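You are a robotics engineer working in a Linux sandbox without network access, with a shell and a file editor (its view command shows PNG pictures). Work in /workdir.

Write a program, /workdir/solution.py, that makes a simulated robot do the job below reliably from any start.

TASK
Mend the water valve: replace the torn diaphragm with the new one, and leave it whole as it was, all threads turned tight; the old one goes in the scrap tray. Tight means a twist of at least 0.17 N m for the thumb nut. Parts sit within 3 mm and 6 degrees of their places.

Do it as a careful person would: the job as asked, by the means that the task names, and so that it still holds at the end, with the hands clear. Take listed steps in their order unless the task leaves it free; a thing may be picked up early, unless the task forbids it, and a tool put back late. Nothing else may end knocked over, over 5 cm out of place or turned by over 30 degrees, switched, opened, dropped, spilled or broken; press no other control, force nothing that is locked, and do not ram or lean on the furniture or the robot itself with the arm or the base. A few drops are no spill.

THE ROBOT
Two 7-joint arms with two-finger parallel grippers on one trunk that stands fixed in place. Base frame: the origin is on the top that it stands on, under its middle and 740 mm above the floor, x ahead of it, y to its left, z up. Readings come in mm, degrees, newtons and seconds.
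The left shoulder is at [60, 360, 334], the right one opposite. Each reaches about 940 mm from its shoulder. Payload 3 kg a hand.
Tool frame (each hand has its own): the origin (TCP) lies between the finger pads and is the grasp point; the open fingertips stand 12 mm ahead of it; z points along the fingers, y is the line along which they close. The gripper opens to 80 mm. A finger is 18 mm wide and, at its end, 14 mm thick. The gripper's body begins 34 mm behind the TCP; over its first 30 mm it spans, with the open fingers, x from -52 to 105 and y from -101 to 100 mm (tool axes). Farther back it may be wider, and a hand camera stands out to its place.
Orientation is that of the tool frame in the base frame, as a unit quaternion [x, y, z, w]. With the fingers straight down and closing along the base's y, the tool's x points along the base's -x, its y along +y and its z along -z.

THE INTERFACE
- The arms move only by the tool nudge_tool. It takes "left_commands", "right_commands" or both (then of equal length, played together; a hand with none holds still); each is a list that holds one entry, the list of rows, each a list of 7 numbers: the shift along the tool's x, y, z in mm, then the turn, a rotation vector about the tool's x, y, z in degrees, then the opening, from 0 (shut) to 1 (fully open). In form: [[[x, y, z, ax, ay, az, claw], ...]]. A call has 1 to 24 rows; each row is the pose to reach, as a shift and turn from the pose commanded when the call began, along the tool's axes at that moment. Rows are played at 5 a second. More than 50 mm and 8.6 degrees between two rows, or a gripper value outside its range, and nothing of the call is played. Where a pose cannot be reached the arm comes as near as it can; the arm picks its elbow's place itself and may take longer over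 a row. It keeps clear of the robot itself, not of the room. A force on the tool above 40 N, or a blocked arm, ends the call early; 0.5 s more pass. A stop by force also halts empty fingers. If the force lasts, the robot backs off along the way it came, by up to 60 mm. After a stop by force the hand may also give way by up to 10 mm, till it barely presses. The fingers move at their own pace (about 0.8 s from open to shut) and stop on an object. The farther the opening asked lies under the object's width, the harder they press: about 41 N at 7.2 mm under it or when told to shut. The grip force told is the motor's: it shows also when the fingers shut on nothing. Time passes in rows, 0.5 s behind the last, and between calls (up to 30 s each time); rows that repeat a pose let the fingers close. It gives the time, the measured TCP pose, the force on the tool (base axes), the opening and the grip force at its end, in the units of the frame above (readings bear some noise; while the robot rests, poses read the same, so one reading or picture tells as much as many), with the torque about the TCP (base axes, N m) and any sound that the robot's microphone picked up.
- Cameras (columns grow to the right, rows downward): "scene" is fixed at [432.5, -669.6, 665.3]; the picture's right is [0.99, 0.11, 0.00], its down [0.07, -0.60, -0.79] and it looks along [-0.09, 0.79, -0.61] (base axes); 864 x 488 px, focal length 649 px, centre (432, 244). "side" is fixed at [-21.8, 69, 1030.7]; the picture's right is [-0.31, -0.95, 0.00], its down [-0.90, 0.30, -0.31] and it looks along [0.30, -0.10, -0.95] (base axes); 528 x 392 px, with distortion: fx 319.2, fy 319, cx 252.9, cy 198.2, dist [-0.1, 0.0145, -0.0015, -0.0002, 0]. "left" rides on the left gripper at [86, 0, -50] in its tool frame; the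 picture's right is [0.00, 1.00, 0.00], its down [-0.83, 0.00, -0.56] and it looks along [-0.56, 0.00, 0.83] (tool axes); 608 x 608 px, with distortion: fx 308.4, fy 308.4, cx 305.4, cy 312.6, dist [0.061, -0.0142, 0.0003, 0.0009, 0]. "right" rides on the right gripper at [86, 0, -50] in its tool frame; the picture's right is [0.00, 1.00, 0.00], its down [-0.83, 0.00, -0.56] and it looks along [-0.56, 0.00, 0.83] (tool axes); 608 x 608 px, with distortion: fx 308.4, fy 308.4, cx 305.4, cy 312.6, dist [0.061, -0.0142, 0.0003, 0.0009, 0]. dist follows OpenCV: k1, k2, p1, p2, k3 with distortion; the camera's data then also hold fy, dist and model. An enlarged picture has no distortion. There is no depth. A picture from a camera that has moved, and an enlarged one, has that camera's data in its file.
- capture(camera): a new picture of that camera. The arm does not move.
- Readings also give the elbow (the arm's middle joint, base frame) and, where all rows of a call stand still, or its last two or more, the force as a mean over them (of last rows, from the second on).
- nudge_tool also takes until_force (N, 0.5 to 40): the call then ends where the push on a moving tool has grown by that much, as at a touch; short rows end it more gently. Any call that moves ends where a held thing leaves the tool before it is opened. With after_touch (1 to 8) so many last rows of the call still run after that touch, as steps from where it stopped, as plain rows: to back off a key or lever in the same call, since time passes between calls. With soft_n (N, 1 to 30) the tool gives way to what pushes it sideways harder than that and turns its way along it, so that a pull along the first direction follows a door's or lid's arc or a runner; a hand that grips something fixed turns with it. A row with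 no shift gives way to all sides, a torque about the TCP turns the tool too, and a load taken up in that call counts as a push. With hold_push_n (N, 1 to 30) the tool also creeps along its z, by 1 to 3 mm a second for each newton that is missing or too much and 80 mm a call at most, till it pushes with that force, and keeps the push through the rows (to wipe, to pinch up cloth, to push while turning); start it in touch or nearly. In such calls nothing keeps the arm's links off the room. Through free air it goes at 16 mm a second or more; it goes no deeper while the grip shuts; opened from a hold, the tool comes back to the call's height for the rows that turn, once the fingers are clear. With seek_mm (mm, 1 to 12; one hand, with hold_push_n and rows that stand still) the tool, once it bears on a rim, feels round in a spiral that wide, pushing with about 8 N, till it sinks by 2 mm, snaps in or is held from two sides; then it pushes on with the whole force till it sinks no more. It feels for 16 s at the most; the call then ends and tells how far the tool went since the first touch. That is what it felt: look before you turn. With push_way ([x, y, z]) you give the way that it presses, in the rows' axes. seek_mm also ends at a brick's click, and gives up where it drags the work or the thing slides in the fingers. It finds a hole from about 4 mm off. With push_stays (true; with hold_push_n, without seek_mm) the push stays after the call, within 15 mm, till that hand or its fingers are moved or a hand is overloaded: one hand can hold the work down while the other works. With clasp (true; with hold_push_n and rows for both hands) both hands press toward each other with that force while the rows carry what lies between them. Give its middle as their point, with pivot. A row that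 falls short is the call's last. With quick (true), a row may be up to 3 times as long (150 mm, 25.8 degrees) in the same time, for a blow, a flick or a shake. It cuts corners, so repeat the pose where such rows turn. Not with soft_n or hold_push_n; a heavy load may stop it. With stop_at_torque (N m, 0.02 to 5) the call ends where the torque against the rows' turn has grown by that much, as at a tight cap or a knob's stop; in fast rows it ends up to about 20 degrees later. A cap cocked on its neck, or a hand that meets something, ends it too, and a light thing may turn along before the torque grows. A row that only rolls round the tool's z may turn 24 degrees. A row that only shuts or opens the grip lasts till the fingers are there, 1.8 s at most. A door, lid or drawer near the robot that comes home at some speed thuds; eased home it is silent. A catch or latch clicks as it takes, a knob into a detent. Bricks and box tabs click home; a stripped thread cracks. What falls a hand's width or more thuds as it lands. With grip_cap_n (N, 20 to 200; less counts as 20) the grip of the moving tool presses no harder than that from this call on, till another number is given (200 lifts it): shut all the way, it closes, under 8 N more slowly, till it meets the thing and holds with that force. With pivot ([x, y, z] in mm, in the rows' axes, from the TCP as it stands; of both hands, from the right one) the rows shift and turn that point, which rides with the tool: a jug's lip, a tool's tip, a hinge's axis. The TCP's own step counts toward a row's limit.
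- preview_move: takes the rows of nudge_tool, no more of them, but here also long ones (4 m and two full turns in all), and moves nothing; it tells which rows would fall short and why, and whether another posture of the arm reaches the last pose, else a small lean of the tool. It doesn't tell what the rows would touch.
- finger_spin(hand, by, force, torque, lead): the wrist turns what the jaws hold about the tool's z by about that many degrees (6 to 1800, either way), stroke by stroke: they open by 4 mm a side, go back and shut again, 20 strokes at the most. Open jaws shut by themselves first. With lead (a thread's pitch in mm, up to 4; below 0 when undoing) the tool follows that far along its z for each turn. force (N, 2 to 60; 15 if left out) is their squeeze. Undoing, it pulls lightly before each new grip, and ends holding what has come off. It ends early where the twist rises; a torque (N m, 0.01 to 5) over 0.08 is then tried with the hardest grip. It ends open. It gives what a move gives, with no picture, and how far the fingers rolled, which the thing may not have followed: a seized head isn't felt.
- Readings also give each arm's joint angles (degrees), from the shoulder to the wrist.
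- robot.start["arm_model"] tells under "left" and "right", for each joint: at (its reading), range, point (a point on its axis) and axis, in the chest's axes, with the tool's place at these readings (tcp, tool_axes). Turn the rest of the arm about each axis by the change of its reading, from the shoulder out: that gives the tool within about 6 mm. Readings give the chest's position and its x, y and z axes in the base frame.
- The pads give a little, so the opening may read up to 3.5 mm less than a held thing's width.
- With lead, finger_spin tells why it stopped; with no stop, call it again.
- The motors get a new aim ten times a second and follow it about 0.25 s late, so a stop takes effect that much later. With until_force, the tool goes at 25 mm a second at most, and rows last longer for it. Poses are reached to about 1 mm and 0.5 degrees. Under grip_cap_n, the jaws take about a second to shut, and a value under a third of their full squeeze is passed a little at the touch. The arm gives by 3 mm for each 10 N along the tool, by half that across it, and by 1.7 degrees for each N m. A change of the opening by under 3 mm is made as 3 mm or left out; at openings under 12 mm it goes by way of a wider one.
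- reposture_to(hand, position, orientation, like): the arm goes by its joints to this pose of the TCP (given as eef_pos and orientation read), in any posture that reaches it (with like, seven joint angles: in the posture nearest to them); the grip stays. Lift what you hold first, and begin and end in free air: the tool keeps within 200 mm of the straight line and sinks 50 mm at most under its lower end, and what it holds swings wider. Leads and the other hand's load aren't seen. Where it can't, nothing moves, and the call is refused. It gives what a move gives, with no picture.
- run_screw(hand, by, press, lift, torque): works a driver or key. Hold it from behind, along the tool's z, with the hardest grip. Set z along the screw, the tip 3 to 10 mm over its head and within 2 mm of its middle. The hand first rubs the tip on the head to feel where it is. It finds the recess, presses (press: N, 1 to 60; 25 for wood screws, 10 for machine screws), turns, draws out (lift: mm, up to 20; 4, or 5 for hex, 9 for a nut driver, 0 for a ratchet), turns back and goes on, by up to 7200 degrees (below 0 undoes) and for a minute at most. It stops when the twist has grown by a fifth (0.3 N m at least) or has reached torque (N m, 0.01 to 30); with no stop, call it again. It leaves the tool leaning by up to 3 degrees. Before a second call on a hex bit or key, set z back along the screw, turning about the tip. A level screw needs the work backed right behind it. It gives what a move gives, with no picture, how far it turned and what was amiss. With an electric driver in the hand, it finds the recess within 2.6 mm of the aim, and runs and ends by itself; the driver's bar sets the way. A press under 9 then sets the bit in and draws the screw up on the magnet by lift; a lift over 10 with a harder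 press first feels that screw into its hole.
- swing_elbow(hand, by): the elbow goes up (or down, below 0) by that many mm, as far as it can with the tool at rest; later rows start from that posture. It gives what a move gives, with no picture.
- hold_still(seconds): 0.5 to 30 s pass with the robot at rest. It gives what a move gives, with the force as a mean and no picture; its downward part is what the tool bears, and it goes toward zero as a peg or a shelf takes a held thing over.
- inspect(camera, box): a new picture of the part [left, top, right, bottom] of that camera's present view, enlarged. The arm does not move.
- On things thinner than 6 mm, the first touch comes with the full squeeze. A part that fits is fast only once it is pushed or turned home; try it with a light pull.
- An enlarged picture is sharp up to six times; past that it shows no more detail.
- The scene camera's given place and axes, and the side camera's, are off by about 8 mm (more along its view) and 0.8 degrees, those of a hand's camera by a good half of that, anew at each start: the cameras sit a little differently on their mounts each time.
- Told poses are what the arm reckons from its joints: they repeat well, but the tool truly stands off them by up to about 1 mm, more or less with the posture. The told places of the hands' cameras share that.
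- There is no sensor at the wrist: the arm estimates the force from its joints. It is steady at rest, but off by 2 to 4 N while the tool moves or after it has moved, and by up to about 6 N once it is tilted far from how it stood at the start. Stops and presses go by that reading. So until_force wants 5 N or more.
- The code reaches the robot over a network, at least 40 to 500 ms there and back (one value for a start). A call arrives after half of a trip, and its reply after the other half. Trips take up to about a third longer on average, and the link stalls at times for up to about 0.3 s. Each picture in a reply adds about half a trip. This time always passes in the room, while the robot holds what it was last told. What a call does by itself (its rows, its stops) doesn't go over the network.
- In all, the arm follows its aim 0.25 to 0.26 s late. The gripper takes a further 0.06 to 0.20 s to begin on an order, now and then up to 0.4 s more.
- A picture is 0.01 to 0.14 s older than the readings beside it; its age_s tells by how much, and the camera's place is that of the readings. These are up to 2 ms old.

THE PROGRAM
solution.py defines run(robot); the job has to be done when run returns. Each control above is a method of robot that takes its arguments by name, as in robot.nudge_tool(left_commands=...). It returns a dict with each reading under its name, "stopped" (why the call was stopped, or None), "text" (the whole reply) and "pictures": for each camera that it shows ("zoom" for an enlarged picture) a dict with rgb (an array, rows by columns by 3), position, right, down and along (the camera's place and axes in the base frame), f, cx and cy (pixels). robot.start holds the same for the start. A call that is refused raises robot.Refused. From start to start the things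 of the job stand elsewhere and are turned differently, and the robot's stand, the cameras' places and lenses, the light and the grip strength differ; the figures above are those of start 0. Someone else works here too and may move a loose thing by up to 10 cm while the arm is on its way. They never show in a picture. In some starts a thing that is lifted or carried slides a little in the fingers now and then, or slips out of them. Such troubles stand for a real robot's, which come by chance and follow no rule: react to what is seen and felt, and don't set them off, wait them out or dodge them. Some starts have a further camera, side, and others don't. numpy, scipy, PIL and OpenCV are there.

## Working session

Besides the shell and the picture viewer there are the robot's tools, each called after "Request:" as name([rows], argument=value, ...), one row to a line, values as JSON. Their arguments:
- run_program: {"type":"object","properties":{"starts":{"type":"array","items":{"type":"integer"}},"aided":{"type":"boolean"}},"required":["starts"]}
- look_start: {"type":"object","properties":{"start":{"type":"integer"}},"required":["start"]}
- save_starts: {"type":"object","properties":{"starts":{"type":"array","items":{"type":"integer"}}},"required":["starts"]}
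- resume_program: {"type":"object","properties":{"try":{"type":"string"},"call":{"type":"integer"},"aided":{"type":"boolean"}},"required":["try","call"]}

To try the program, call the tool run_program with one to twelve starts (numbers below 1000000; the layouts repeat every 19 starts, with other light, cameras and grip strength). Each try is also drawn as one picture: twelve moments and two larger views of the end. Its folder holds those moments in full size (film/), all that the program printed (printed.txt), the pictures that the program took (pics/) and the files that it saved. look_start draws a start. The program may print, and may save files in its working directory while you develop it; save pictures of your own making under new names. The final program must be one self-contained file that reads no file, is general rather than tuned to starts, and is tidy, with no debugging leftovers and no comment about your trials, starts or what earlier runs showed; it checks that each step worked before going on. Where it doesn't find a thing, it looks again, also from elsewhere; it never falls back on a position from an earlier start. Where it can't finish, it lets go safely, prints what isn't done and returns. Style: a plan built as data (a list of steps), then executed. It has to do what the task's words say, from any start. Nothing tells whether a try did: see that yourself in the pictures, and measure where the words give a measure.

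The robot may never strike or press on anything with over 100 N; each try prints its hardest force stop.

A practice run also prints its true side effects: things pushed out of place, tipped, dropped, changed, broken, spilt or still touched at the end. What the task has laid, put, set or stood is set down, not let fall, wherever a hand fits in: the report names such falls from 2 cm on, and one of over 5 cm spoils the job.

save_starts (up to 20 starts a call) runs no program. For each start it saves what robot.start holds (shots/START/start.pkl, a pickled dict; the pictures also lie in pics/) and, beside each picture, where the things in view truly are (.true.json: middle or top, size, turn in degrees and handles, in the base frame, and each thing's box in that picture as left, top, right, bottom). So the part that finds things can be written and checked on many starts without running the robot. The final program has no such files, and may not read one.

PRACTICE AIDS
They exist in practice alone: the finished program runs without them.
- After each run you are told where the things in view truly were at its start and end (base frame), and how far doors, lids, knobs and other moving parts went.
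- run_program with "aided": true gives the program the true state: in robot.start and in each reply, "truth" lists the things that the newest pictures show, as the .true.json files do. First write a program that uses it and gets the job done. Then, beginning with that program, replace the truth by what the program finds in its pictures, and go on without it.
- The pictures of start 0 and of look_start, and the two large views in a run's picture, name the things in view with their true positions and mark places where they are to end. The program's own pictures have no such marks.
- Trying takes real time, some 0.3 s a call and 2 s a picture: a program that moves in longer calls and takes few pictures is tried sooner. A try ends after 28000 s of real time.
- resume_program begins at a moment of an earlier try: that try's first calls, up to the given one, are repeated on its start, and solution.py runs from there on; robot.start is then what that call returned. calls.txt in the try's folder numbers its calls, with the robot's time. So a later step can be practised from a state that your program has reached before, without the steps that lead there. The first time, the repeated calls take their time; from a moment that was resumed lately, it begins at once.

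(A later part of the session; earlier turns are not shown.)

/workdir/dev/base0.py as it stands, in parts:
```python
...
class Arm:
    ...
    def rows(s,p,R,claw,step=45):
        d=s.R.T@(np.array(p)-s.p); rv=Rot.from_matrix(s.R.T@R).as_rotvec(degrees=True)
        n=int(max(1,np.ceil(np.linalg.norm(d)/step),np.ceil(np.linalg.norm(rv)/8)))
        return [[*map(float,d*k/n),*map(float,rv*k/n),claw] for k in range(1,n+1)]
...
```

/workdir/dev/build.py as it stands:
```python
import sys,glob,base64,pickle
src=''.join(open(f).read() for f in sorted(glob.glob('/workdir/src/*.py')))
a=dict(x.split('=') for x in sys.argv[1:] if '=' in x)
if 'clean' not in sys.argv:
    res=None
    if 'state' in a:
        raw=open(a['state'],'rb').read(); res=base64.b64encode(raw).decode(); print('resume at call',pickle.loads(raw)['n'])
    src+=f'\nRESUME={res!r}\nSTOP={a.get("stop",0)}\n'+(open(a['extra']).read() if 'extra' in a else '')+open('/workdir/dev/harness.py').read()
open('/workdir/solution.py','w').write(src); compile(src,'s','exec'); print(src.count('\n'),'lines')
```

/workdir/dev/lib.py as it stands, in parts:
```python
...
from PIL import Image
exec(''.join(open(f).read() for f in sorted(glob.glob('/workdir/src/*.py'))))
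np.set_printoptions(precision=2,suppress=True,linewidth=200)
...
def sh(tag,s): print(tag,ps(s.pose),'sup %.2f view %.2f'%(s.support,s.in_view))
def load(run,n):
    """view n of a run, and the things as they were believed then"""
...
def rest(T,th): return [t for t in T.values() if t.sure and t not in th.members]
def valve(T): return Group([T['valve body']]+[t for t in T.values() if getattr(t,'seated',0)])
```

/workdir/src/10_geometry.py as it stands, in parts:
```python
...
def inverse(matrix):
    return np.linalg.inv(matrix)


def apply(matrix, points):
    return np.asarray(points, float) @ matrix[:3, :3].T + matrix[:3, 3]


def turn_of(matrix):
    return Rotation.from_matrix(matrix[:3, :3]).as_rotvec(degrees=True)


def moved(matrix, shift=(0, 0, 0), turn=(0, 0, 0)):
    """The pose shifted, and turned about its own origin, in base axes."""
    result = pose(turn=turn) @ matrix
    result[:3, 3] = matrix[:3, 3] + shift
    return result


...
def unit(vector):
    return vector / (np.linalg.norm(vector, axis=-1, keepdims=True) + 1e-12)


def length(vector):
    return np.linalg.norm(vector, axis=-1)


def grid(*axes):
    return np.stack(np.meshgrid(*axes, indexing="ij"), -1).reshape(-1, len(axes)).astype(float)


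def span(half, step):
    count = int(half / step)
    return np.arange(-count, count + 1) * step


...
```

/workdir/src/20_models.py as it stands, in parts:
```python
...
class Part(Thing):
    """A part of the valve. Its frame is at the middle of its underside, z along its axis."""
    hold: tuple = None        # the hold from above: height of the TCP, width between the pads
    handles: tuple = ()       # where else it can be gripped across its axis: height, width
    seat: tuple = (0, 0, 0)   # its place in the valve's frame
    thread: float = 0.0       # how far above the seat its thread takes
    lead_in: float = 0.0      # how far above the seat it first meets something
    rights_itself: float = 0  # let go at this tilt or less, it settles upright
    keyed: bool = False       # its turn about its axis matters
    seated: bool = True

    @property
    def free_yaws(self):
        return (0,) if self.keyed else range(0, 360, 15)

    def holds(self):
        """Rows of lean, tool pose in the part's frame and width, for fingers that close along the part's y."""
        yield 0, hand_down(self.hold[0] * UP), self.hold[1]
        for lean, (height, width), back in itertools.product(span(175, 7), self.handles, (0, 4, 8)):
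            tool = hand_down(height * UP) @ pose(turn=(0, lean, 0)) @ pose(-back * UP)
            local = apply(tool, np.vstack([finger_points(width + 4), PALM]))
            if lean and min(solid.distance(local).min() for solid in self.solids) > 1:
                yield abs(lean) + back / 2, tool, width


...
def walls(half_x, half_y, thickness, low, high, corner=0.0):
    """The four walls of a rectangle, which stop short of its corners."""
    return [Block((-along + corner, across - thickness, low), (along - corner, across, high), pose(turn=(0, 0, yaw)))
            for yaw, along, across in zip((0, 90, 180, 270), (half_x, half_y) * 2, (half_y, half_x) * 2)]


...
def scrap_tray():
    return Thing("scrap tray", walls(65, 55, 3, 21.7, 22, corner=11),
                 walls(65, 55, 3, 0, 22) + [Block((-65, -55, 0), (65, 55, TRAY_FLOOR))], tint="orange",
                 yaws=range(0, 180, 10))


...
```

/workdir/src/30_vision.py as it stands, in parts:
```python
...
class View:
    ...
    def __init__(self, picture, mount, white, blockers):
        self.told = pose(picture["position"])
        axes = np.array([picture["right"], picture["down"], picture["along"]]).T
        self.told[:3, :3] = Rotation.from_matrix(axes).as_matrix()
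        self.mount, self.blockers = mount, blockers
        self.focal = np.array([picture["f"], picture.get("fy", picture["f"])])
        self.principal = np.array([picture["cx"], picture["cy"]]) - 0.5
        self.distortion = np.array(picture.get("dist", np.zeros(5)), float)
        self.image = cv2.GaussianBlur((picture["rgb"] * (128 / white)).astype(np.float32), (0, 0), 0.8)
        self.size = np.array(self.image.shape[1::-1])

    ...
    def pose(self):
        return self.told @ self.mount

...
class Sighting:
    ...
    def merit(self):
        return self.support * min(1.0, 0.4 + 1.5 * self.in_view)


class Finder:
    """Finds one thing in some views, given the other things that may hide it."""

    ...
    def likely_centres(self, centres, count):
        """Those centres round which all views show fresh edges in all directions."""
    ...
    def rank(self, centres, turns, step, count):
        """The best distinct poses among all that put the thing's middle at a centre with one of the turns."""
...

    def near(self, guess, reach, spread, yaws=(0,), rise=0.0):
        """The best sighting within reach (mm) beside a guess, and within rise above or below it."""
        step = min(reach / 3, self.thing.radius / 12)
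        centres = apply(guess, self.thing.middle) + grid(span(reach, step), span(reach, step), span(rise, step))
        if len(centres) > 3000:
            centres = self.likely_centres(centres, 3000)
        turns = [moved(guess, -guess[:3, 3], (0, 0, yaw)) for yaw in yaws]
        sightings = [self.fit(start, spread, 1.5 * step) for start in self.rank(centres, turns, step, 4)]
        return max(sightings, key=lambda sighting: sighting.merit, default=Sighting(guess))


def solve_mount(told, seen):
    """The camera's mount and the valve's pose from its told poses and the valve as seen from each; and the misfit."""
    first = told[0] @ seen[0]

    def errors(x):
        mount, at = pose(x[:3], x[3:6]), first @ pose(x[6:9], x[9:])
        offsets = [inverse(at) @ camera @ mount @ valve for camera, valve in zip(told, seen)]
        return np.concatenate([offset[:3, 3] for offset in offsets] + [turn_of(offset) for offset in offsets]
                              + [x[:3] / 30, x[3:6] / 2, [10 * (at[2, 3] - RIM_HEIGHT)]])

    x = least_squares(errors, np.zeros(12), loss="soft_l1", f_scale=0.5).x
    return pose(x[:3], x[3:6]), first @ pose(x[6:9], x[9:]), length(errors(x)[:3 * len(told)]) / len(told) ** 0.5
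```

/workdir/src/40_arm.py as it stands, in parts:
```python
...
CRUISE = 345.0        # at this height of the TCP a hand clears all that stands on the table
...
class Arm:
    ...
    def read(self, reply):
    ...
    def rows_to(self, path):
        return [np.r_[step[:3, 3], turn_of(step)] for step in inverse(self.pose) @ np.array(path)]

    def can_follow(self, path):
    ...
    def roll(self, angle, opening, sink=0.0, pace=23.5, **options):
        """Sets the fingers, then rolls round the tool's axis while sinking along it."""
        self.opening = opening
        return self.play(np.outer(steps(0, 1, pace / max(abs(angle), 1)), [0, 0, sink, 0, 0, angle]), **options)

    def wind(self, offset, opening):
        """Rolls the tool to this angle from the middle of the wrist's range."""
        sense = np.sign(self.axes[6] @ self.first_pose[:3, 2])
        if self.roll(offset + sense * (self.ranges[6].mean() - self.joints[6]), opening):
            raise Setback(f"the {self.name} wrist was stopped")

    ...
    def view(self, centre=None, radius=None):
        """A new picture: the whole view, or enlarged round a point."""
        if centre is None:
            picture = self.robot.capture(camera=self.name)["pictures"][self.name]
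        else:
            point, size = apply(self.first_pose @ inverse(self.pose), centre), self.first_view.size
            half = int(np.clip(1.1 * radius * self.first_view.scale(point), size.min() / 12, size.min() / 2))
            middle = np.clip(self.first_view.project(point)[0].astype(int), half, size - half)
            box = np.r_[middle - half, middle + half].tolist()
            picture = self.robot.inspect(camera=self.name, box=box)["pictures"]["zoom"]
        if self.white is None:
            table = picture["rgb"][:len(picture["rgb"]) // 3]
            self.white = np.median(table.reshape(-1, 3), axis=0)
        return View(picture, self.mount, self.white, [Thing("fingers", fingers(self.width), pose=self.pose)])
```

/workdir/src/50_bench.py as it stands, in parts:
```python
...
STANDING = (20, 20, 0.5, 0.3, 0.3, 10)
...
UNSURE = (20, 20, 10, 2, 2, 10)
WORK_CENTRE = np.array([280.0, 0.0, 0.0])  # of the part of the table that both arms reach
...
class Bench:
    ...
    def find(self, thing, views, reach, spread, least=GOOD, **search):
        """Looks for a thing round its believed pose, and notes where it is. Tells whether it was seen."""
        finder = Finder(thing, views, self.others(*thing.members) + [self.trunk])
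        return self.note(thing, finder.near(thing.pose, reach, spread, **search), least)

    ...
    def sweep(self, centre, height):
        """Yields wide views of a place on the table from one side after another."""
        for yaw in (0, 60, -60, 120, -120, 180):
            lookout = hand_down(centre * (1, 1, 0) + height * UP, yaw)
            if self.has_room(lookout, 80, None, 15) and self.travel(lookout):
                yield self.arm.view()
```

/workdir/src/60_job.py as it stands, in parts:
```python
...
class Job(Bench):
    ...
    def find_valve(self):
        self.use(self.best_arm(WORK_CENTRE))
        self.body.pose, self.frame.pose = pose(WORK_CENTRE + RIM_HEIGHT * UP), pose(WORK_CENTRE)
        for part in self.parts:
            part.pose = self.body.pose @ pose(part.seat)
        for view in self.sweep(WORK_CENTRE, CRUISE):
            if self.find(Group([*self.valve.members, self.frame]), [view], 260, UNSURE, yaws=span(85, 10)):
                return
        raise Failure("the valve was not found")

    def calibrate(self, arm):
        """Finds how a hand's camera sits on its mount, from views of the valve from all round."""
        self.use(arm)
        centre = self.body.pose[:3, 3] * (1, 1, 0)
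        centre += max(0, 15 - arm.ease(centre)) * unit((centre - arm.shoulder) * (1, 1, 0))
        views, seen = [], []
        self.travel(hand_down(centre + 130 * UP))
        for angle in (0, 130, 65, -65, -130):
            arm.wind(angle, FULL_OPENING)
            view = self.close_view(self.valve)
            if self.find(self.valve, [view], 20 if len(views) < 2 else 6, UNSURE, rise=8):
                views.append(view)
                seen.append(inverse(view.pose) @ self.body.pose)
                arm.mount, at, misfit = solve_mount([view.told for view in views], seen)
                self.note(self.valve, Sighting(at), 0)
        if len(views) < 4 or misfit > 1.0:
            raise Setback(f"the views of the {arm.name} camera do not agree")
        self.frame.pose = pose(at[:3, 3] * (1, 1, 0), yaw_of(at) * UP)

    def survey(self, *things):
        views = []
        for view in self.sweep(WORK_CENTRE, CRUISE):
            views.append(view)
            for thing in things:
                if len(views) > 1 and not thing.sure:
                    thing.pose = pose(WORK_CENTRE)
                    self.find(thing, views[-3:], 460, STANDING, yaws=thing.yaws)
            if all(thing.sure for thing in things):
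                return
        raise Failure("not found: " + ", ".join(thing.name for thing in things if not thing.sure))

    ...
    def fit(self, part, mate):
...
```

View /workdir/dev/a.png

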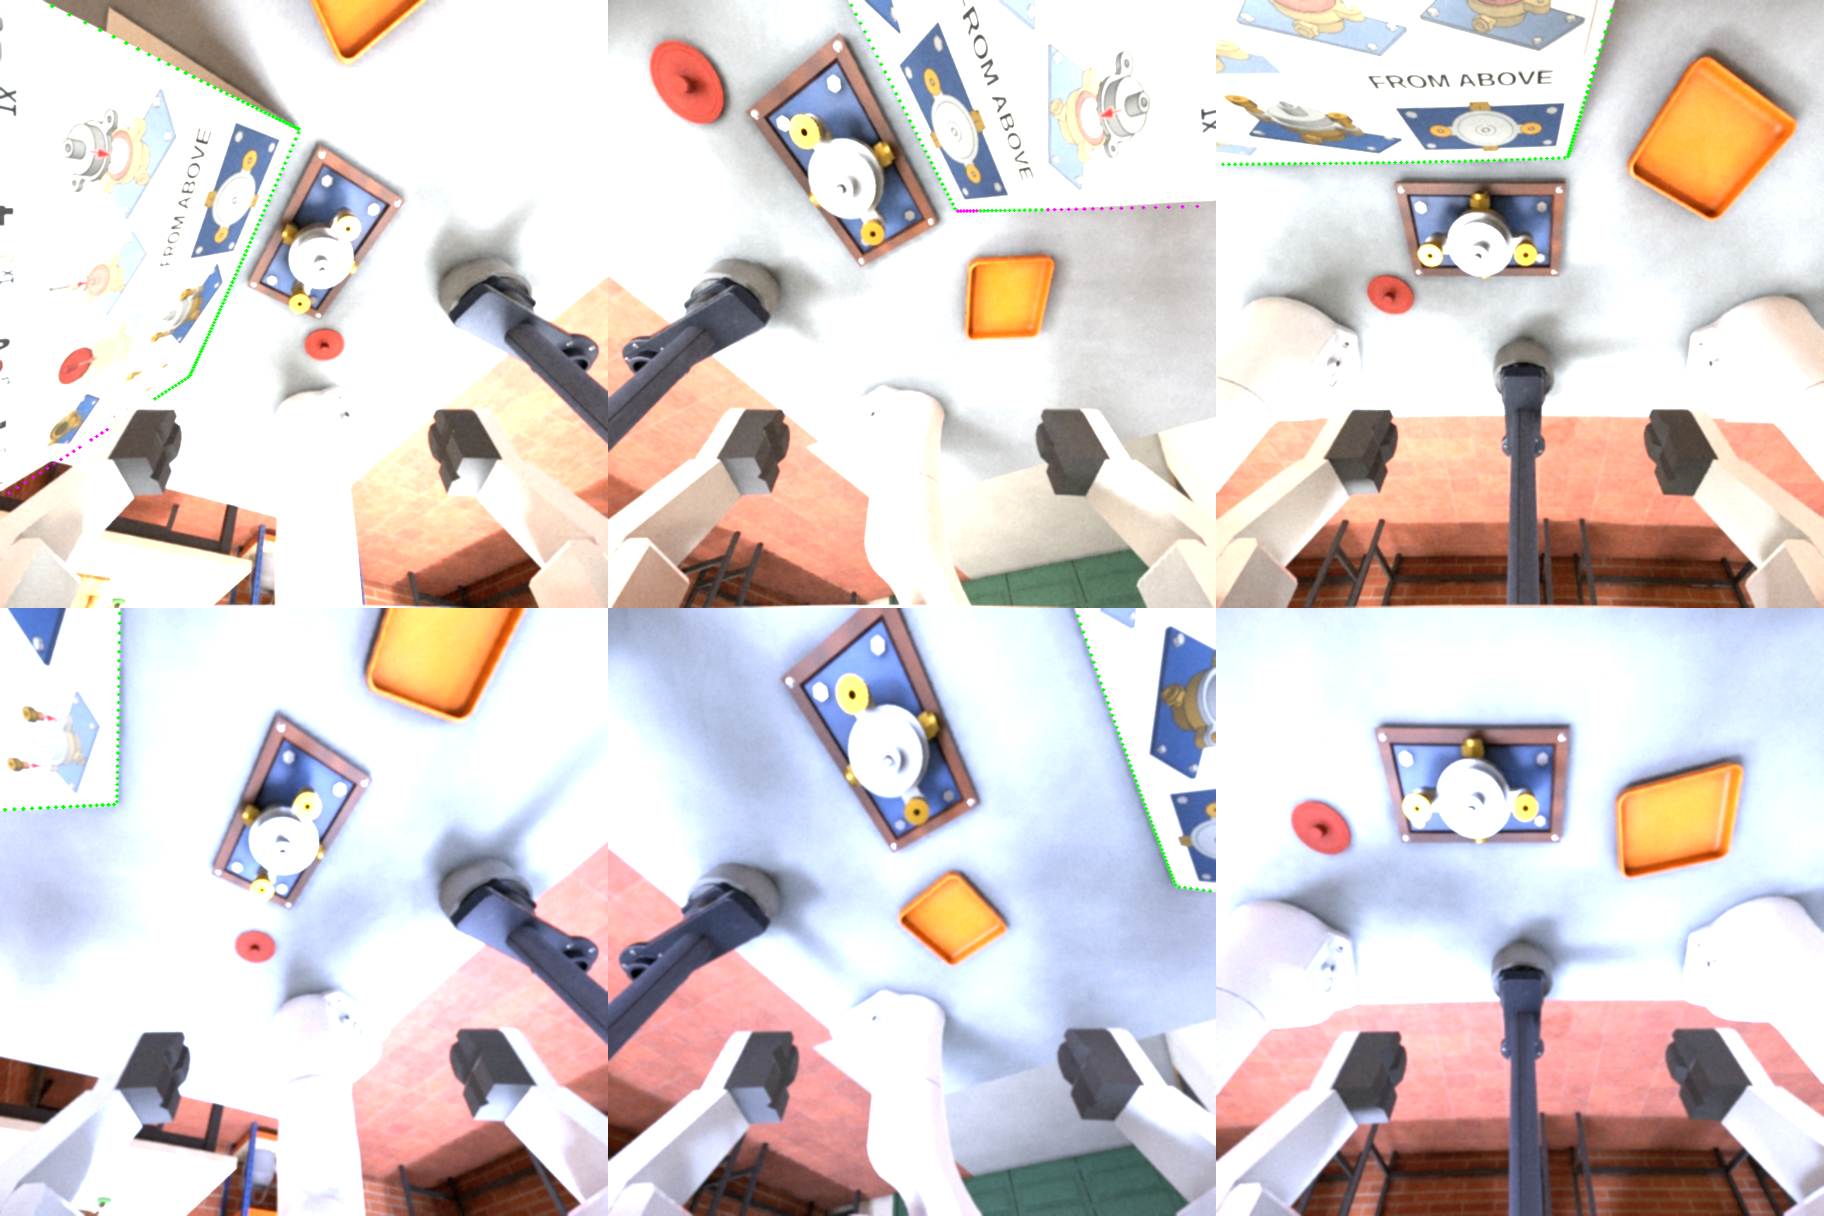

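```bash
cd /workdir; python - <<'E'
def sub(p,*pairs):
    p='/workdir/src/'+p; s=open(p).read()
    for a,b in zip(pairs[::2],pairs[1::2]):
        assert a in s,a
        s=s.replace(a,b)
    open(p,'w').write(s)
import inspect; open('/workdir/dev/sub.py','w').write('''def sub(p,*pairs):
    p='/workdir/src/'+p; s=open(p).read()
    for a,b in zip(pairs[::2],pairs[1::2]):
        assert a in s,a
        s=s.replace(a,b)
    open(p,'w').write(s)
def cut(p,a,b,new):
    p='/workdir/src/'+p; s=open(p).read(); i=s.index(a); j=s.index(b,i) if b else len(s)
    open(p,'w').write(s[:i]+new+s[j:])
''')
exec(open('/workdir/dev/sub.py').read())
cut('30_vision.py','    def near(','\n\ndef solve_mount','''    def near(self, guess, reach, spread, yaws=(0,), rise=0.0):
        """The best sighting within reach (mm) beside a guess, and within rise above or below it."""
        step = min(reach / 4, self.thing.radius / 12)
        centres = apply(guess, self.thing.middle) + grid(span(reach, step), span(reach, step), span(rise, step))
        if len(centres) > 3000:
            centres = self.likely_centres(centres, 3000)
        turns = [moved(guess, -guess[:3, 3], (0, 0, yaw)) for yaw in yaws]
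        starts = self.rank(centres, turns, step, 4 if reach < 25 else 10)
        best = max((self.fit(start, spread, 1.5 * step) for start in starts), default=Sighting(guess))
        if step > 2.5:
            best = max(best, self.near(best.pose, step, spread, span(3 * (len(yaws) > 1), 1.5), min(rise, step)))
        return best
''')
sub('30_vision.py','''        return self.support * min(1.0, 0.4 + 1.5 * self.in_view)
''','''        return self.support * min(1.0, 0.4 + 1.5 * self.in_view)

    def __lt__(self, other):
        return self.merit < other.merit
''','''        self.image = cv2.GaussianBlur((picture["rgb"] * (128 / white)).astype(np.float32), (0, 0), 0.8)
''','''        image = picture["rgb"] / white
        self.image = cv2.GaussianBlur((image * (115 / image.mean())).astype(np.float32), (0, 0), 0.8)
''')
sub('20_models.py','walls(65, 55, 3, 21.7, 22, corner=11)','walls(65, 55, 0.3, 21.9, 22.2, corner=11)')
sub('40_arm.py','''        return [np.r_[step[:3, 3], turn_of(step)] for step in inverse(self.pose) @ np.array(path)]
''','''        rows, last = [], np.zeros(3)
        for step in inverse(self.pose) @ np.array(path):
            turn = turn_of(step)
            last = min(turn, turn - 360 * unit(turn), key=lambda same: length(same - last))
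            rows.append(np.r_[step[:3, 3], last])
        return rows
''','''        if centre is None:
            picture = self.robot.capture(camera=self.name)["pictures"][self.name]
        else:
''','''        if centre is None or self.white is None:
            picture = self.robot.capture(camera=self.name)["pictures"][self.name]
            if self.white is None:
                table = picture["rgb"][:len(picture["rgb"]) // 4]
                self.white = np.median(table.reshape(-1, 3), axis=0)
        if centre is not None:
''','''        if self.white is None:
            table = picture["rgb"][:len(picture["rgb"]) // 3]
            self.white = np.median(table.reshape(-1, 3), axis=0)
        return View''','''        return View''','''    def wind(self, offset, opening):
        """Rolls the tool to this angle from the middle of the wrist's range."""
        sense = np.sign(self.axes[6] @ self.first_pose[:3, 2])
        if self.roll(offset + sense * (self.ranges[6].mean() - self.joints[6]), opening):
''','''    @property
    def wound(self):
        """How far the tool is rolled from the middle of the wrist's range."""
        return np.sign(self.axes[6] @ self.first_pose[:3, 2]) * (self.joints[6] - self.ranges[6].mean())

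    def wind(self, angle, opening):
        if self.roll(angle - self.wound, opening):
''')
sub('60_job.py','for angle in (0, 130, 65, -65, -130):','for angle in span(130, 65)[::1 if arm.wound < 0 else -1]:',
'''self.find(self.valve, [view], 20 if len(views) < 2 else 6, UNSURE, rise=8)''','''self.find(self.valve, [view], 20 if len(views) < 3 else 6, UNSURE, rise=10)''',
'''        for view in self.sweep(WORK_CENTRE, CRUISE):
            views.append(view)''','''        for view in self.sweep(WORK_CENTRE - (60, 0, 0), CRUISE):
            views.append(view)''')
sub('50_bench.py','(0, 60, -60, 120, -120, 180)','(0, -30, 45, 110, 180, -110)')
E
python - <<'E'
exec(open('/workdir/dev/lib.py').read())
for n in (18,20,22):
    v,T=load('008_start5',n); th=valve(T); t=time.time(); sh('v',Finder(th,[v],rest(T,th)).near(th.pose,20,UNSURE,rise=10)); print(time.time()-t)
for run,ns in (('008_start5',(60,64,67)),('008_start2',(48,51,54))):
    V=[load(run,n) for n in ns]; T=V[0][1]
    for k in ('leaflet','scrap tray'):
        th=T[k]; t=time.time(); s=Finder(th,[v for v,_ in V],rest(T,th)).near(pose(WORK_CENTRE),460,STANDING,yaws=th.yaws); sh(k,s); print(time.time()-t)
E
python dev/build.py stop=7
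```

```text
v [228.32  47.14  36.42] [ 1.43 -0.14 -0.58] sup 0.78 view 1.00
0.6535367965698242
v [229.43  52.47  36.38] [ 0.7  -0.2  -0.54] sup 0.79 view 1.00
0.6464073657989502
v [227.28  50.55  36.07] [ 1.12 -0.41 -0.58] sup 0.86 view 0.99
0.6616978645324707
leaflet [ 11.02 -22.09   0.02] [  0.02   0.   -90.  ] sup 0.41 view 0.47
1.8662891387939453
scrap tray [ 322.14 -194.61    0.02] [-0.17 -0.42 63.08] sup 0.99 view 0.73
4.516835689544678
leaflet [-74.27   5.53  -0.  ] [  0.01   0.02 -89.87] sup 0.55 view 0.42
1.8322772979736328
scrap tray [ 242.44 -183.69   -1.28] [ -0.92  -0.65 104.17] sup 0.78 view 0.82
4.144181251525879
1342 lines
```

```bash
cd /workdir; python - <<'E'
exec(open('/workdir/dev/sub.py').read())
sub('60_job.py','''                    thing.pose = pose(WORK_CENTRE)
                    self.find(thing, views[-3:], 460, STANDING, yaws=thing.yaws)
''','''                    thing.pose = pose(WORK_CENTRE + (1.5 * thing.radius, 0, 0))
                    self.find(thing, views[-3:], 420, STANDING, least=0.6, yaws=thing.yaws)
''')
E
python dev/build.py stop=5
```

```text
1342 lines
```

Request:
run_program(starts=[1,4,6,12,13,17], aided=true)

```text
start 1: the program ran to its end; ended at 84 s after 46 calls; force stops 0; side effects: none; picture: runs/009_start1/film.png
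truly, at the start (base frame, mm): new diaphragm middle [113.0, 212.0, 8.0], turned -49.0 degrees; push plate middle [280.0, 99.0, 70.0], turned -90.0 degrees; valve cover middle [280.0, 99.0, 65.0], turned -90.0 degrees; thumb nut middle [280.0, 151.0, 67.0], turned -90.0 degrees; thumb nut middle [280.0, 47.0, 66.0], turned -90.0 degrees; cal scrap top [220.0, -168.0, 4.0], turned -115.0 degrees; leaflet middle [589.0, 101.0, 133.0], turned -73.0 degrees; water valve body middle [280.0, 100.0, 35.0], turned -90.0 degrees
truly, at the end (base frame, mm): new diaphragm middle [113.0, 212.0, 8.0], turned -49.0 degrees; push plate middle [280.0, 99.0, 70.0], turned -90.0 degrees; valve cover middle [280.0, 99.0, 65.0], turned -90.0 degrees; thumb nut middle [280.0, 151.0, 67.0], turned -90.0 degrees; thumb nut middle [280.0, 47.0, 66.0], turned -90.0 degrees; cal scrap top [220.0, -168.0, 4.0], turned -115.0 degrees; water valve body middle [280.0, 100.0, 35.0], turned -90.0 degrees; scrap tray middle [220.0, -168.0, 11.0], turned -115.0 degrees
s z of: [40.0, -300.0]
  see#46 leaflet: [602.4   99.47   0.71] [ -1.04   1.04 -73.36] moved [-1.52  0.11  0.26] sup 0.96 view 0.65 merit 0.96 (0.2s)
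  see#46 leaflet: [602.4   99.47   0.71] [ -1.04   1.04 -73.36] moved [11.22 -1.93  0.47] sup 0.96 view 0.65 merit 0.96 (0.4s)
  see#46 leaflet: [602.4   99.47   0.71] [ -1.04   1.04 -73.36] moved [-75.13  99.47   0.71] sup 0.96 view 0.65 merit 0.96 (2.9s)
  see#46 scrap tray: [ 218.74 -165.45    1.34] [-0.76 -0.08 64.61] moved [-0.02  0.06  0.62] sup 0.88 view 1.00 merit 0.88 (0.2s)
  see#46 scrap tray: [ 218.74 -165.45    1.34] [-0.76 -0.08 64.61] moved [-190.06 -165.45    1.34] sup 0.88 view 1.00 merit 0.88 (5.5s)
  see#46 new diaphragm: [113.37 213.91   0.07] [ 0.06 -0.01  0.  ] moved [-0.06 -0.16  0.04] sup 0.84 view 0.49 merit 0.84 (0.1s)
  see#46 new diaphragm: [113.37 213.91   0.07] [ 0.06 -0.01  0.  ] moved [-216.34  213.91    0.07] sup 0.84 view 0.49 merit 0.84 (0.4s)
The valve is mended.
END call 46 t 83.8 wall 116
                                                                                                                                                                                                                                                                                                                                                                                                                                                                                                                                                                                                                                                                                                                                                                                                                                                                                                                                                                                                                                                                                                                                                                                                                                                                                                                                                                                                                                                                                                                                                            last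 step 4

start 4: the program ran to its end; ended at 104 s after 49 calls; force stops 0; side effects: none; picture: runs/009_start4/film.png
truly, at the start (base frame, mm): new diaphragm middle [289.0, 294.0, 8.0], turned -56.0 degrees; push plate middle [280.0, 99.0, 70.0], turned -90.0 degrees; valve cover middle [280.0, 99.0, 65.0], turned -90.0 degrees; thumb nut middle [280.0, 151.0, 67.0], turned -90.0 degrees; thumb nut middle [280.0, 47.0, 66.0], turned -90.0 degrees; cal scrap top [168.0, -157.0, 4.0], turned -89.0 degrees; leaflet middle [507.0, 222.0, 133.0], turned -93.0 degrees; water valve body middle [280.0, 100.0, 35.0], turned -90.0 degrees
truly, at the end (base frame, mm): new diaphragm middle [289.0, 294.0, 8.0], turned -56.0 degrees; push plate middle [280.0, 99.0, 70.0], turned -90.0 degrees; valve cover middle [280.0, 99.0, 65.0], turned -90.0 degrees; thumb nut middle [280.0, 151.0, 67.0], turned -90.0 degrees; thumb nut middle [280.0, 47.0, 66.0], turned -90.0 degrees; cal scrap top [168.0, -157.0, 4.0], turned -89.0 degrees; water valve body middle [280.0, 100.0, 35.0], turned -90.0 degrees; scrap tray middle [168.0, -157.0, 11.0], turned -89.0 degrees; leaflet middle [507.0, 222.0, 133.0], turned -93.0 degrees
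38] sup 0.96 view 1.00 merit 0.96 (3.8s)
  see#46 new diaphragm: [289.11 293.61   0.  ] [-0.05 -0.02  0.  ] moved [-0.01  0.19  0.  ] sup 0.79 view 0.81 merit 0.79 (0.1s)
  see#46 new diaphragm: [289.11 293.61   0.  ] [-0.05 -0.02  0.  ] moved [-40.6  293.61   0.  ] sup 0.79 view 0.81 merit 0.79 (0.4s)
   #48 t103.0 nudge r n13 [0.5, 0.1, 0.2, -0.1, 0.2, -74.9, 1.0]  -> [220.3, -0.2, 345.5] yaw 44.8 lean 0.4 w 79.9 g 0.1 F [-0.3, -0.1, -1.2] Tz -0.04 q [3, -49, 53, 142, 38, 77, -12]  right joints allow a turn about the tool's z of: [120.0, -230.0]
  see#49 leaflet: [518.85 221.04   0.55] [ -0.19  -0.03 -93.07] moved [-0.11  0.16  0.08] sup 0.81 view 0.64 merit 0.81 (0.2s)
  see#49 leaflet: [518.85 221.04   0.55] [ -0.19  -0.03 -93.07] moved [4.55 1.68 0.42] sup 0.81 view 0.64 merit 0.81 (0.3s)
  see#49 leaflet: [518.85 221.04   0.55] [ -0.19  -0.03 -93.07] moved [-158.68  221.04    0.55] sup 0.81 view 0.64 merit 0.81 (2.2s)
The valve is mended.
END call 49 t 103.0 wall 130
                                                                                                                                                                                                                                                                                                                                                                                                                                                                                                                                                                                                                                                                                                                                                                                                                                                                                                                                                                                                                                                                                                                                                                                                                                                                                                                                                                                                                                                                    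                                                                                        last step 4

start 6: the program ran to its end; ended at 79 s after 46 calls; force stops 0; side effects: none; picture: runs/009_start6/film.png
truly, at the start (base frame, mm): new diaphragm middle [377.0, 75.0, 8.0], turned 13.0 degrees; valve cover middle [280.0, -101.0, 65.0], turned -90.0 degrees; thumb nut middle [280.0, -49.0, 67.0], turned -90.0 degrees; thumb nut middle [280.0, -153.0, 66.0], turned -90.0 degrees; cal scrap top [347.0, -333.0, 4.0], turned -87.0 degrees; leaflet middle [627.0, -137.0, 133.0], turned -92.0 degrees; scrap tray middle [347.0, -333.0, 11.0], turned -87.0 degrees; water valve body middle [280.0, -100.0, 35.0], turned -90.0 degrees
truly, at the end (base frame, mm): new diaphragm middle [377.0, 75.0, 8.0], turned 13.0 degrees; push plate middle [280.0, -101.0, 70.0], turned -90.0 degrees; valve cover middle [280.0, -101.0, 65.0], turned -90.0 degrees; thumb nut middle [280.0, -49.0, 67.0], turned -90.0 degrees; thumb nut middle [280.0, -153.0, 66.0], turned -90.0 degrees; cal scrap top [347.0, -333.0, 4.0], turned -87.0 degrees; water valve body middle [280.0, -100.0, 35.0], turned -90.0 degrees
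 of: [70.0, -360.0]
  see#46 leaflet: [ 629.21 -137.07    0.59] [ -0.69   0.41 -92.35] moved [-0.46  0.02  0.1 ] sup 0.70 view 0.77 merit 0.70 (0.1s)
  see#46 leaflet: [ 629.21 -137.07    0.59] [ -0.69   0.41 -92.35] moved [-1.1  -0.13  0.32] sup 0.70 view 0.77 merit 0.70 (0.2s)
  see#46 leaflet: [ 629.21 -137.07    0.59] [ -0.69   0.41 -92.35] moved [ -48.32 -137.07    0.59] sup 0.70 view 0.77 merit 0.70 (1.6s)
  see#46 scrap tray: [ 345.28 -321.69    0.61] [-0.56 -0.56 92.7 ] moved [0.16 0.19 0.35] sup 0.76 view 0.96 merit 0.76 (0.3s)
  see#46 scrap tray: [ 345.28 -321.69    0.61] [-0.56 -0.56 92.7 ] moved [ -63.52 -321.69    0.61] sup 0.76 view 0.96 merit 0.76 (5.8s)
  see#46 new diaphragm: [378.46  74.76   0.06] [ 0.01 -0.09 -0.  ] moved [-0.1  -0.02  0.03] sup 0.89 view 0.99 merit 0.89 (0.2s)
  see#46 new diaphragm: [378.46  74.76   0.06] [ 0.01 -0.09 -0.  ] moved [48.75 74.76  0.06] sup 0.89 view 0.99 merit 0.89 (0.9s)
The valve is mended.
END call 46 t 78.6 wall 112
                                                                                                                                                                                                                                                                                                                                                                                                                                                                                                                                                                                                                                                                                                                                                                                                                                                                                                                                                                                                                                                                                                                                                                                                                                                                                                                                                                                                                                                                    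                                                                                        last step 4

start 12: the program ran to its end; ended at 83 s after 46 calls; force stops 0; side effects: none; picture: runs/009_start12/film.png
truly, at the start (base frame, mm): new diaphragm middle [304.0, 180.0, 8.0], turned 120.0 degrees; push plate middle [280.0, -51.0, 70.0], turned -90.0 degrees; valve cover middle [280.0, -51.0, 65.0], turned -90.0 degrees; thumb nut middle [280.0, 1.0, 67.0], turned -90.0 degrees; thumb nut middle [280.0, -103.0, 66.0], turned -90.0 degrees; cal scrap top [213.0, -289.0, 4.0], turned -104.0 degrees; leaflet middle [516.0, -167.0, 133.0], turned -109.0 degrees
truly, at the end (base frame, mm): new diaphragm middle [304.0, 180.0, 8.0], turned 120.0 degrees; push plate middle [280.0, -51.0, 70.0], turned -90.0 degrees; valve cover middle [280.0, -51.0, 65.0], turned -90.0 degrees; thumb nut middle [280.0, 1.0, 67.0], turned -90.0 degrees; thumb nut middle [280.0, -103.0, 66.0], turned -90.0 degrees; cal scrap top [213.0, -289.0, 4.0], turned -104.0 degrees; water valve body middle [280.0, -50.0, 35.0], turned -90.0 degrees; leaflet middle [516.0, -167.0, 133.0], turned -109.0 degrees; scrap tray middle [213.0, -289.0, 11.0], turned -104.0 degrees
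0.0]
  see#46 leaflet: [ 515.73 -166.24   -0.16] [  -0.64    1.55 -109.3 ] moved [-0.36  0.23 -0.21] sup 0.73 view 0.80 merit 0.73 (0.3s)
  see#46 leaflet: [ 515.73 -166.24   -0.16] [  -0.64    1.55 -109.3 ] moved [-0.98  0.55 -0.26] sup 0.73 view 0.80 merit 0.73 (0.7s)
  see#46 leaflet: [ 515.73 -166.24   -0.16] [  -0.64    1.55 -109.3 ] moved [-161.8  -166.24   -0.16] sup 0.73 view 0.80 merit 0.73 (3.3s)
  see#46 scrap tray: [ 211.86 -286.9    -0.15] [-0.02 -0.29 76.79] moved [-2.75  0.52  0.19] sup 0.84 view 0.88 merit 0.84 (0.2s)
  see#46 scrap tray: [ 211.86 -286.9    -0.15] [-0.02 -0.29 76.79] moved [-196.94 -286.9    -0.15] sup 0.84 view 0.88 merit 0.84 (4.6s)
  see#46 new diaphragm: [304.35 180.07   0.  ] [ 0.05 -0.06 -0.  ] moved [-0.11 -0.12  0.01] sup 0.90 view 0.99 merit 0.90 (0.1s)
  see#46 new diaphragm: [304.35 180.07   0.  ] [ 0.05 -0.06 -0.  ] moved [-25.37 180.07   0.  ] sup 0.90 view 0.99 merit 0.90 (0.4s)
The valve is mended.
END call 46 t 83.2 wall 114
                                                                                                                                                                                                                                                                                                                                                                                                                                                                                                                                                                                                                                                                                                                                                                                                                                                                                                                                                                                                                                                                                                                                                                                                                                                                                                                                                                                                                                                                    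                                                                                        last step 4

start 13: the program ran to its end; ended at 101 s after 46 calls; force stops 0; side effects: none; picture: runs/009_start13/film.png
truly, at the start (base frame, mm): new diaphragm middle [136.0, -42.0, 8.0], turned -135.0 degrees; push plate middle [280.0, -51.0, 70.0], turned -90.0 degrees; valve cover middle [280.0, -51.0, 65.0], turned -90.0 degrees; thumb nut middle [280.0, 1.0, 67.0], turned -90.0 degrees; thumb nut middle [280.0, -103.0, 66.0], turned -90.0 degrees; cal scrap top [324.0, -292.0, 4.0], turned -62.0 degrees; leaflet middle [540.0, 50.0, 133.0], turned -94.0 degrees; scrap tray middle [324.0, -292.0, 11.0], turned -62.0 degrees
truly, at the end (base frame, mm): new diaphragm middle [136.0, -42.0, 8.0], turned -135.0 degrees; push plate middle [280.0, -51.0, 70.0], turned -90.0 degrees; valve cover middle [280.0, -51.0, 65.0], turned -90.0 degrees; thumb nut middle [280.0, 1.0, 67.0], turned -90.0 degrees; thumb nut middle [280.0, -103.0, 66.0], turned -90.0 degrees; cal scrap top [324.0, -292.0, 4.0], turned -62.0 degrees; water valve body middle [280.0, -50.0, 35.0], turned -90.0 degrees; leaflet middle [540.0, 50.0, 133.0], turned -94.0 degrees
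0.0, -310.0]
  see#46 leaflet: [552.11  44.63  -0.  ] [ -0.69   0.77 -94.37] moved [-0.15  0.02 -0.04] sup 0.94 view 0.75 merit 0.94 (0.1s)
  see#46 leaflet: [552.11  44.63  -0.  ] [ -0.69   0.77 -94.37] moved [10.72 -3.82 -0.61] sup 0.94 view 0.75 merit 0.94 (0.2s)
  see#46 leaflet: [552.11  44.63  -0.  ] [ -0.69   0.77 -94.37] moved [-125.42   44.63   -0.  ] sup 0.94 view 0.75 merit 0.94 (1.5s)
  see#46 scrap tray: [ 321.   -290.39    0.39] [ -0.2    0.04 117.35] moved [-0.13  0.25  0.16] sup 0.93 view 1.00 merit 0.93 (0.2s)
  see#46 scrap tray: [ 321.   -290.39    0.39] [ -0.2    0.04 117.35] moved [ -87.8  -290.39    0.39] sup 0.93 view 1.00 merit 0.93 (3.2s)
  see#46 new diaphragm: [135.4  -41.42  -0.04] [-0.04 -0.01  0.  ] moved [ 0.   -0.   -0.02] sup 0.86 view 0.99 merit 0.86 (0.1s)
  see#46 new diaphragm: [135.4  -41.41  -0.02] [-0.02 -0.01  0.  ] moved [-194.32  -41.41   -0.02] sup 0.86 view 0.99 merit 0.86 (0.4s)
The valve is mended.
END call 46 t 100.1 wall 121
                                                                                                                                                                                                                                                                                                                                                                                                                                                                                                                                                                                                                                                                                                                                                                                                                                                                                                                                                                                                                                                                                                                                                                                                                                                                                                                                                                                                                                                                    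                                                                                        last step 4

start 17: the program ran to its end; ended at 81 s after 46 calls; force stops 0; side effects: none; picture: runs/009_start17/film.png
truly, at the start (base frame, mm): new diaphragm middle [103.0, -23.0, 8.0], turned 102.0 degrees; push plate middle [280.0, -51.0, 70.0], turned -90.0 degrees; valve cover middle [280.0, -51.0, 65.0], turned -90.0 degrees; thumb nut middle [280.0, 1.0, 67.0], turned -90.0 degrees; thumb nut middle [280.0, -103.0, 66.0], turned -90.0 degrees; cal scrap top [376.0, -255.0, 4.0], turned -74.0 degrees; leaflet middle [466.0, 61.0, 133.0], turned -86.0 degrees; scrap tray middle [376.0, -255.0, 11.0], turned -74.0 degrees; water valve body middle [280.0, -50.0, 35.0], turned -90.0 degrees
truly, at the end (base frame, mm): new diaphragm middle [103.0, -23.0, 8.0], turned 102.0 degrees; push plate middle [280.0, -51.0, 70.0], turned -90.0 degrees; valve cover middle [280.0, -51.0, 65.0], turned -90.0 degrees; thumb nut middle [280.0, 1.0, 67.0], turned -90.0 degrees; thumb nut middle [280.0, -103.0, 66.0], turned -90.0 degrees; cal scrap top [376.0, -255.0, 4.0], turned -74.0 degrees; water valve body middle [280.0, -50.0, 35.0], turned -90.0 degrees; leaflet middle [466.0, 61.0, 133.0], turned -86.0 degrees
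70.0, -360.0]
  see#46 leaflet: [474.59  62.3    0.78] [ -0.48   0.83 -85.84] moved [-0.44 -0.3  -0.07] sup 0.86 view 0.76 merit 0.86 (0.1s)
  see#46 leaflet: [474.59  62.3    0.78] [ -0.48   0.83 -85.84] moved [ 4.26 -0.3   0.37] sup 0.86 view 0.76 merit 0.86 (0.2s)
  see#46 leaflet: [474.59  62.3    0.78] [ -0.48   0.83 -85.84] moved [-202.95   62.3     0.78] sup 0.86 view 0.76 merit 0.86 (1.5s)
  see#46 scrap tray: [ 373.71 -248.96    0.48] [ -0.29  -0.43 106.82] moved [ 1.36 -6.75  0.36] sup 0.81 view 1.00 merit 0.81 (0.2s)
  see#46 scrap tray: [ 373.71 -248.96    0.48] [ -0.29  -0.43 106.82] moved [ -35.09 -248.96    0.48] sup 0.81 view 1.00 merit 0.81 (3.0s)
  see#46 new diaphragm: [102.   -21.16  -0.18] [ 0.01  0.01 -0.  ] moved [-0.02  0.04 -0.08] sup 0.85 view 0.95 merit 0.85 (0.1s)
  see#46 new diaphragm: [102.   -21.16  -0.18] [ 0.01  0.01 -0.  ] moved [-227.71  -21.16   -0.18] sup 0.85 view 0.95 merit 0.85 (0.4s)
The valve is mended.
END call 46 t 80.7 wall 104
                                                                                                                                                                                                                                                                                                                                                                                                                                                                                                                                                                                                                                                                                                                                                                                                                                                                                                                                                                                                                                                                                                                                                                                                                                                                                                                                                                                                                                                                    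                                                                                        last step 4
```

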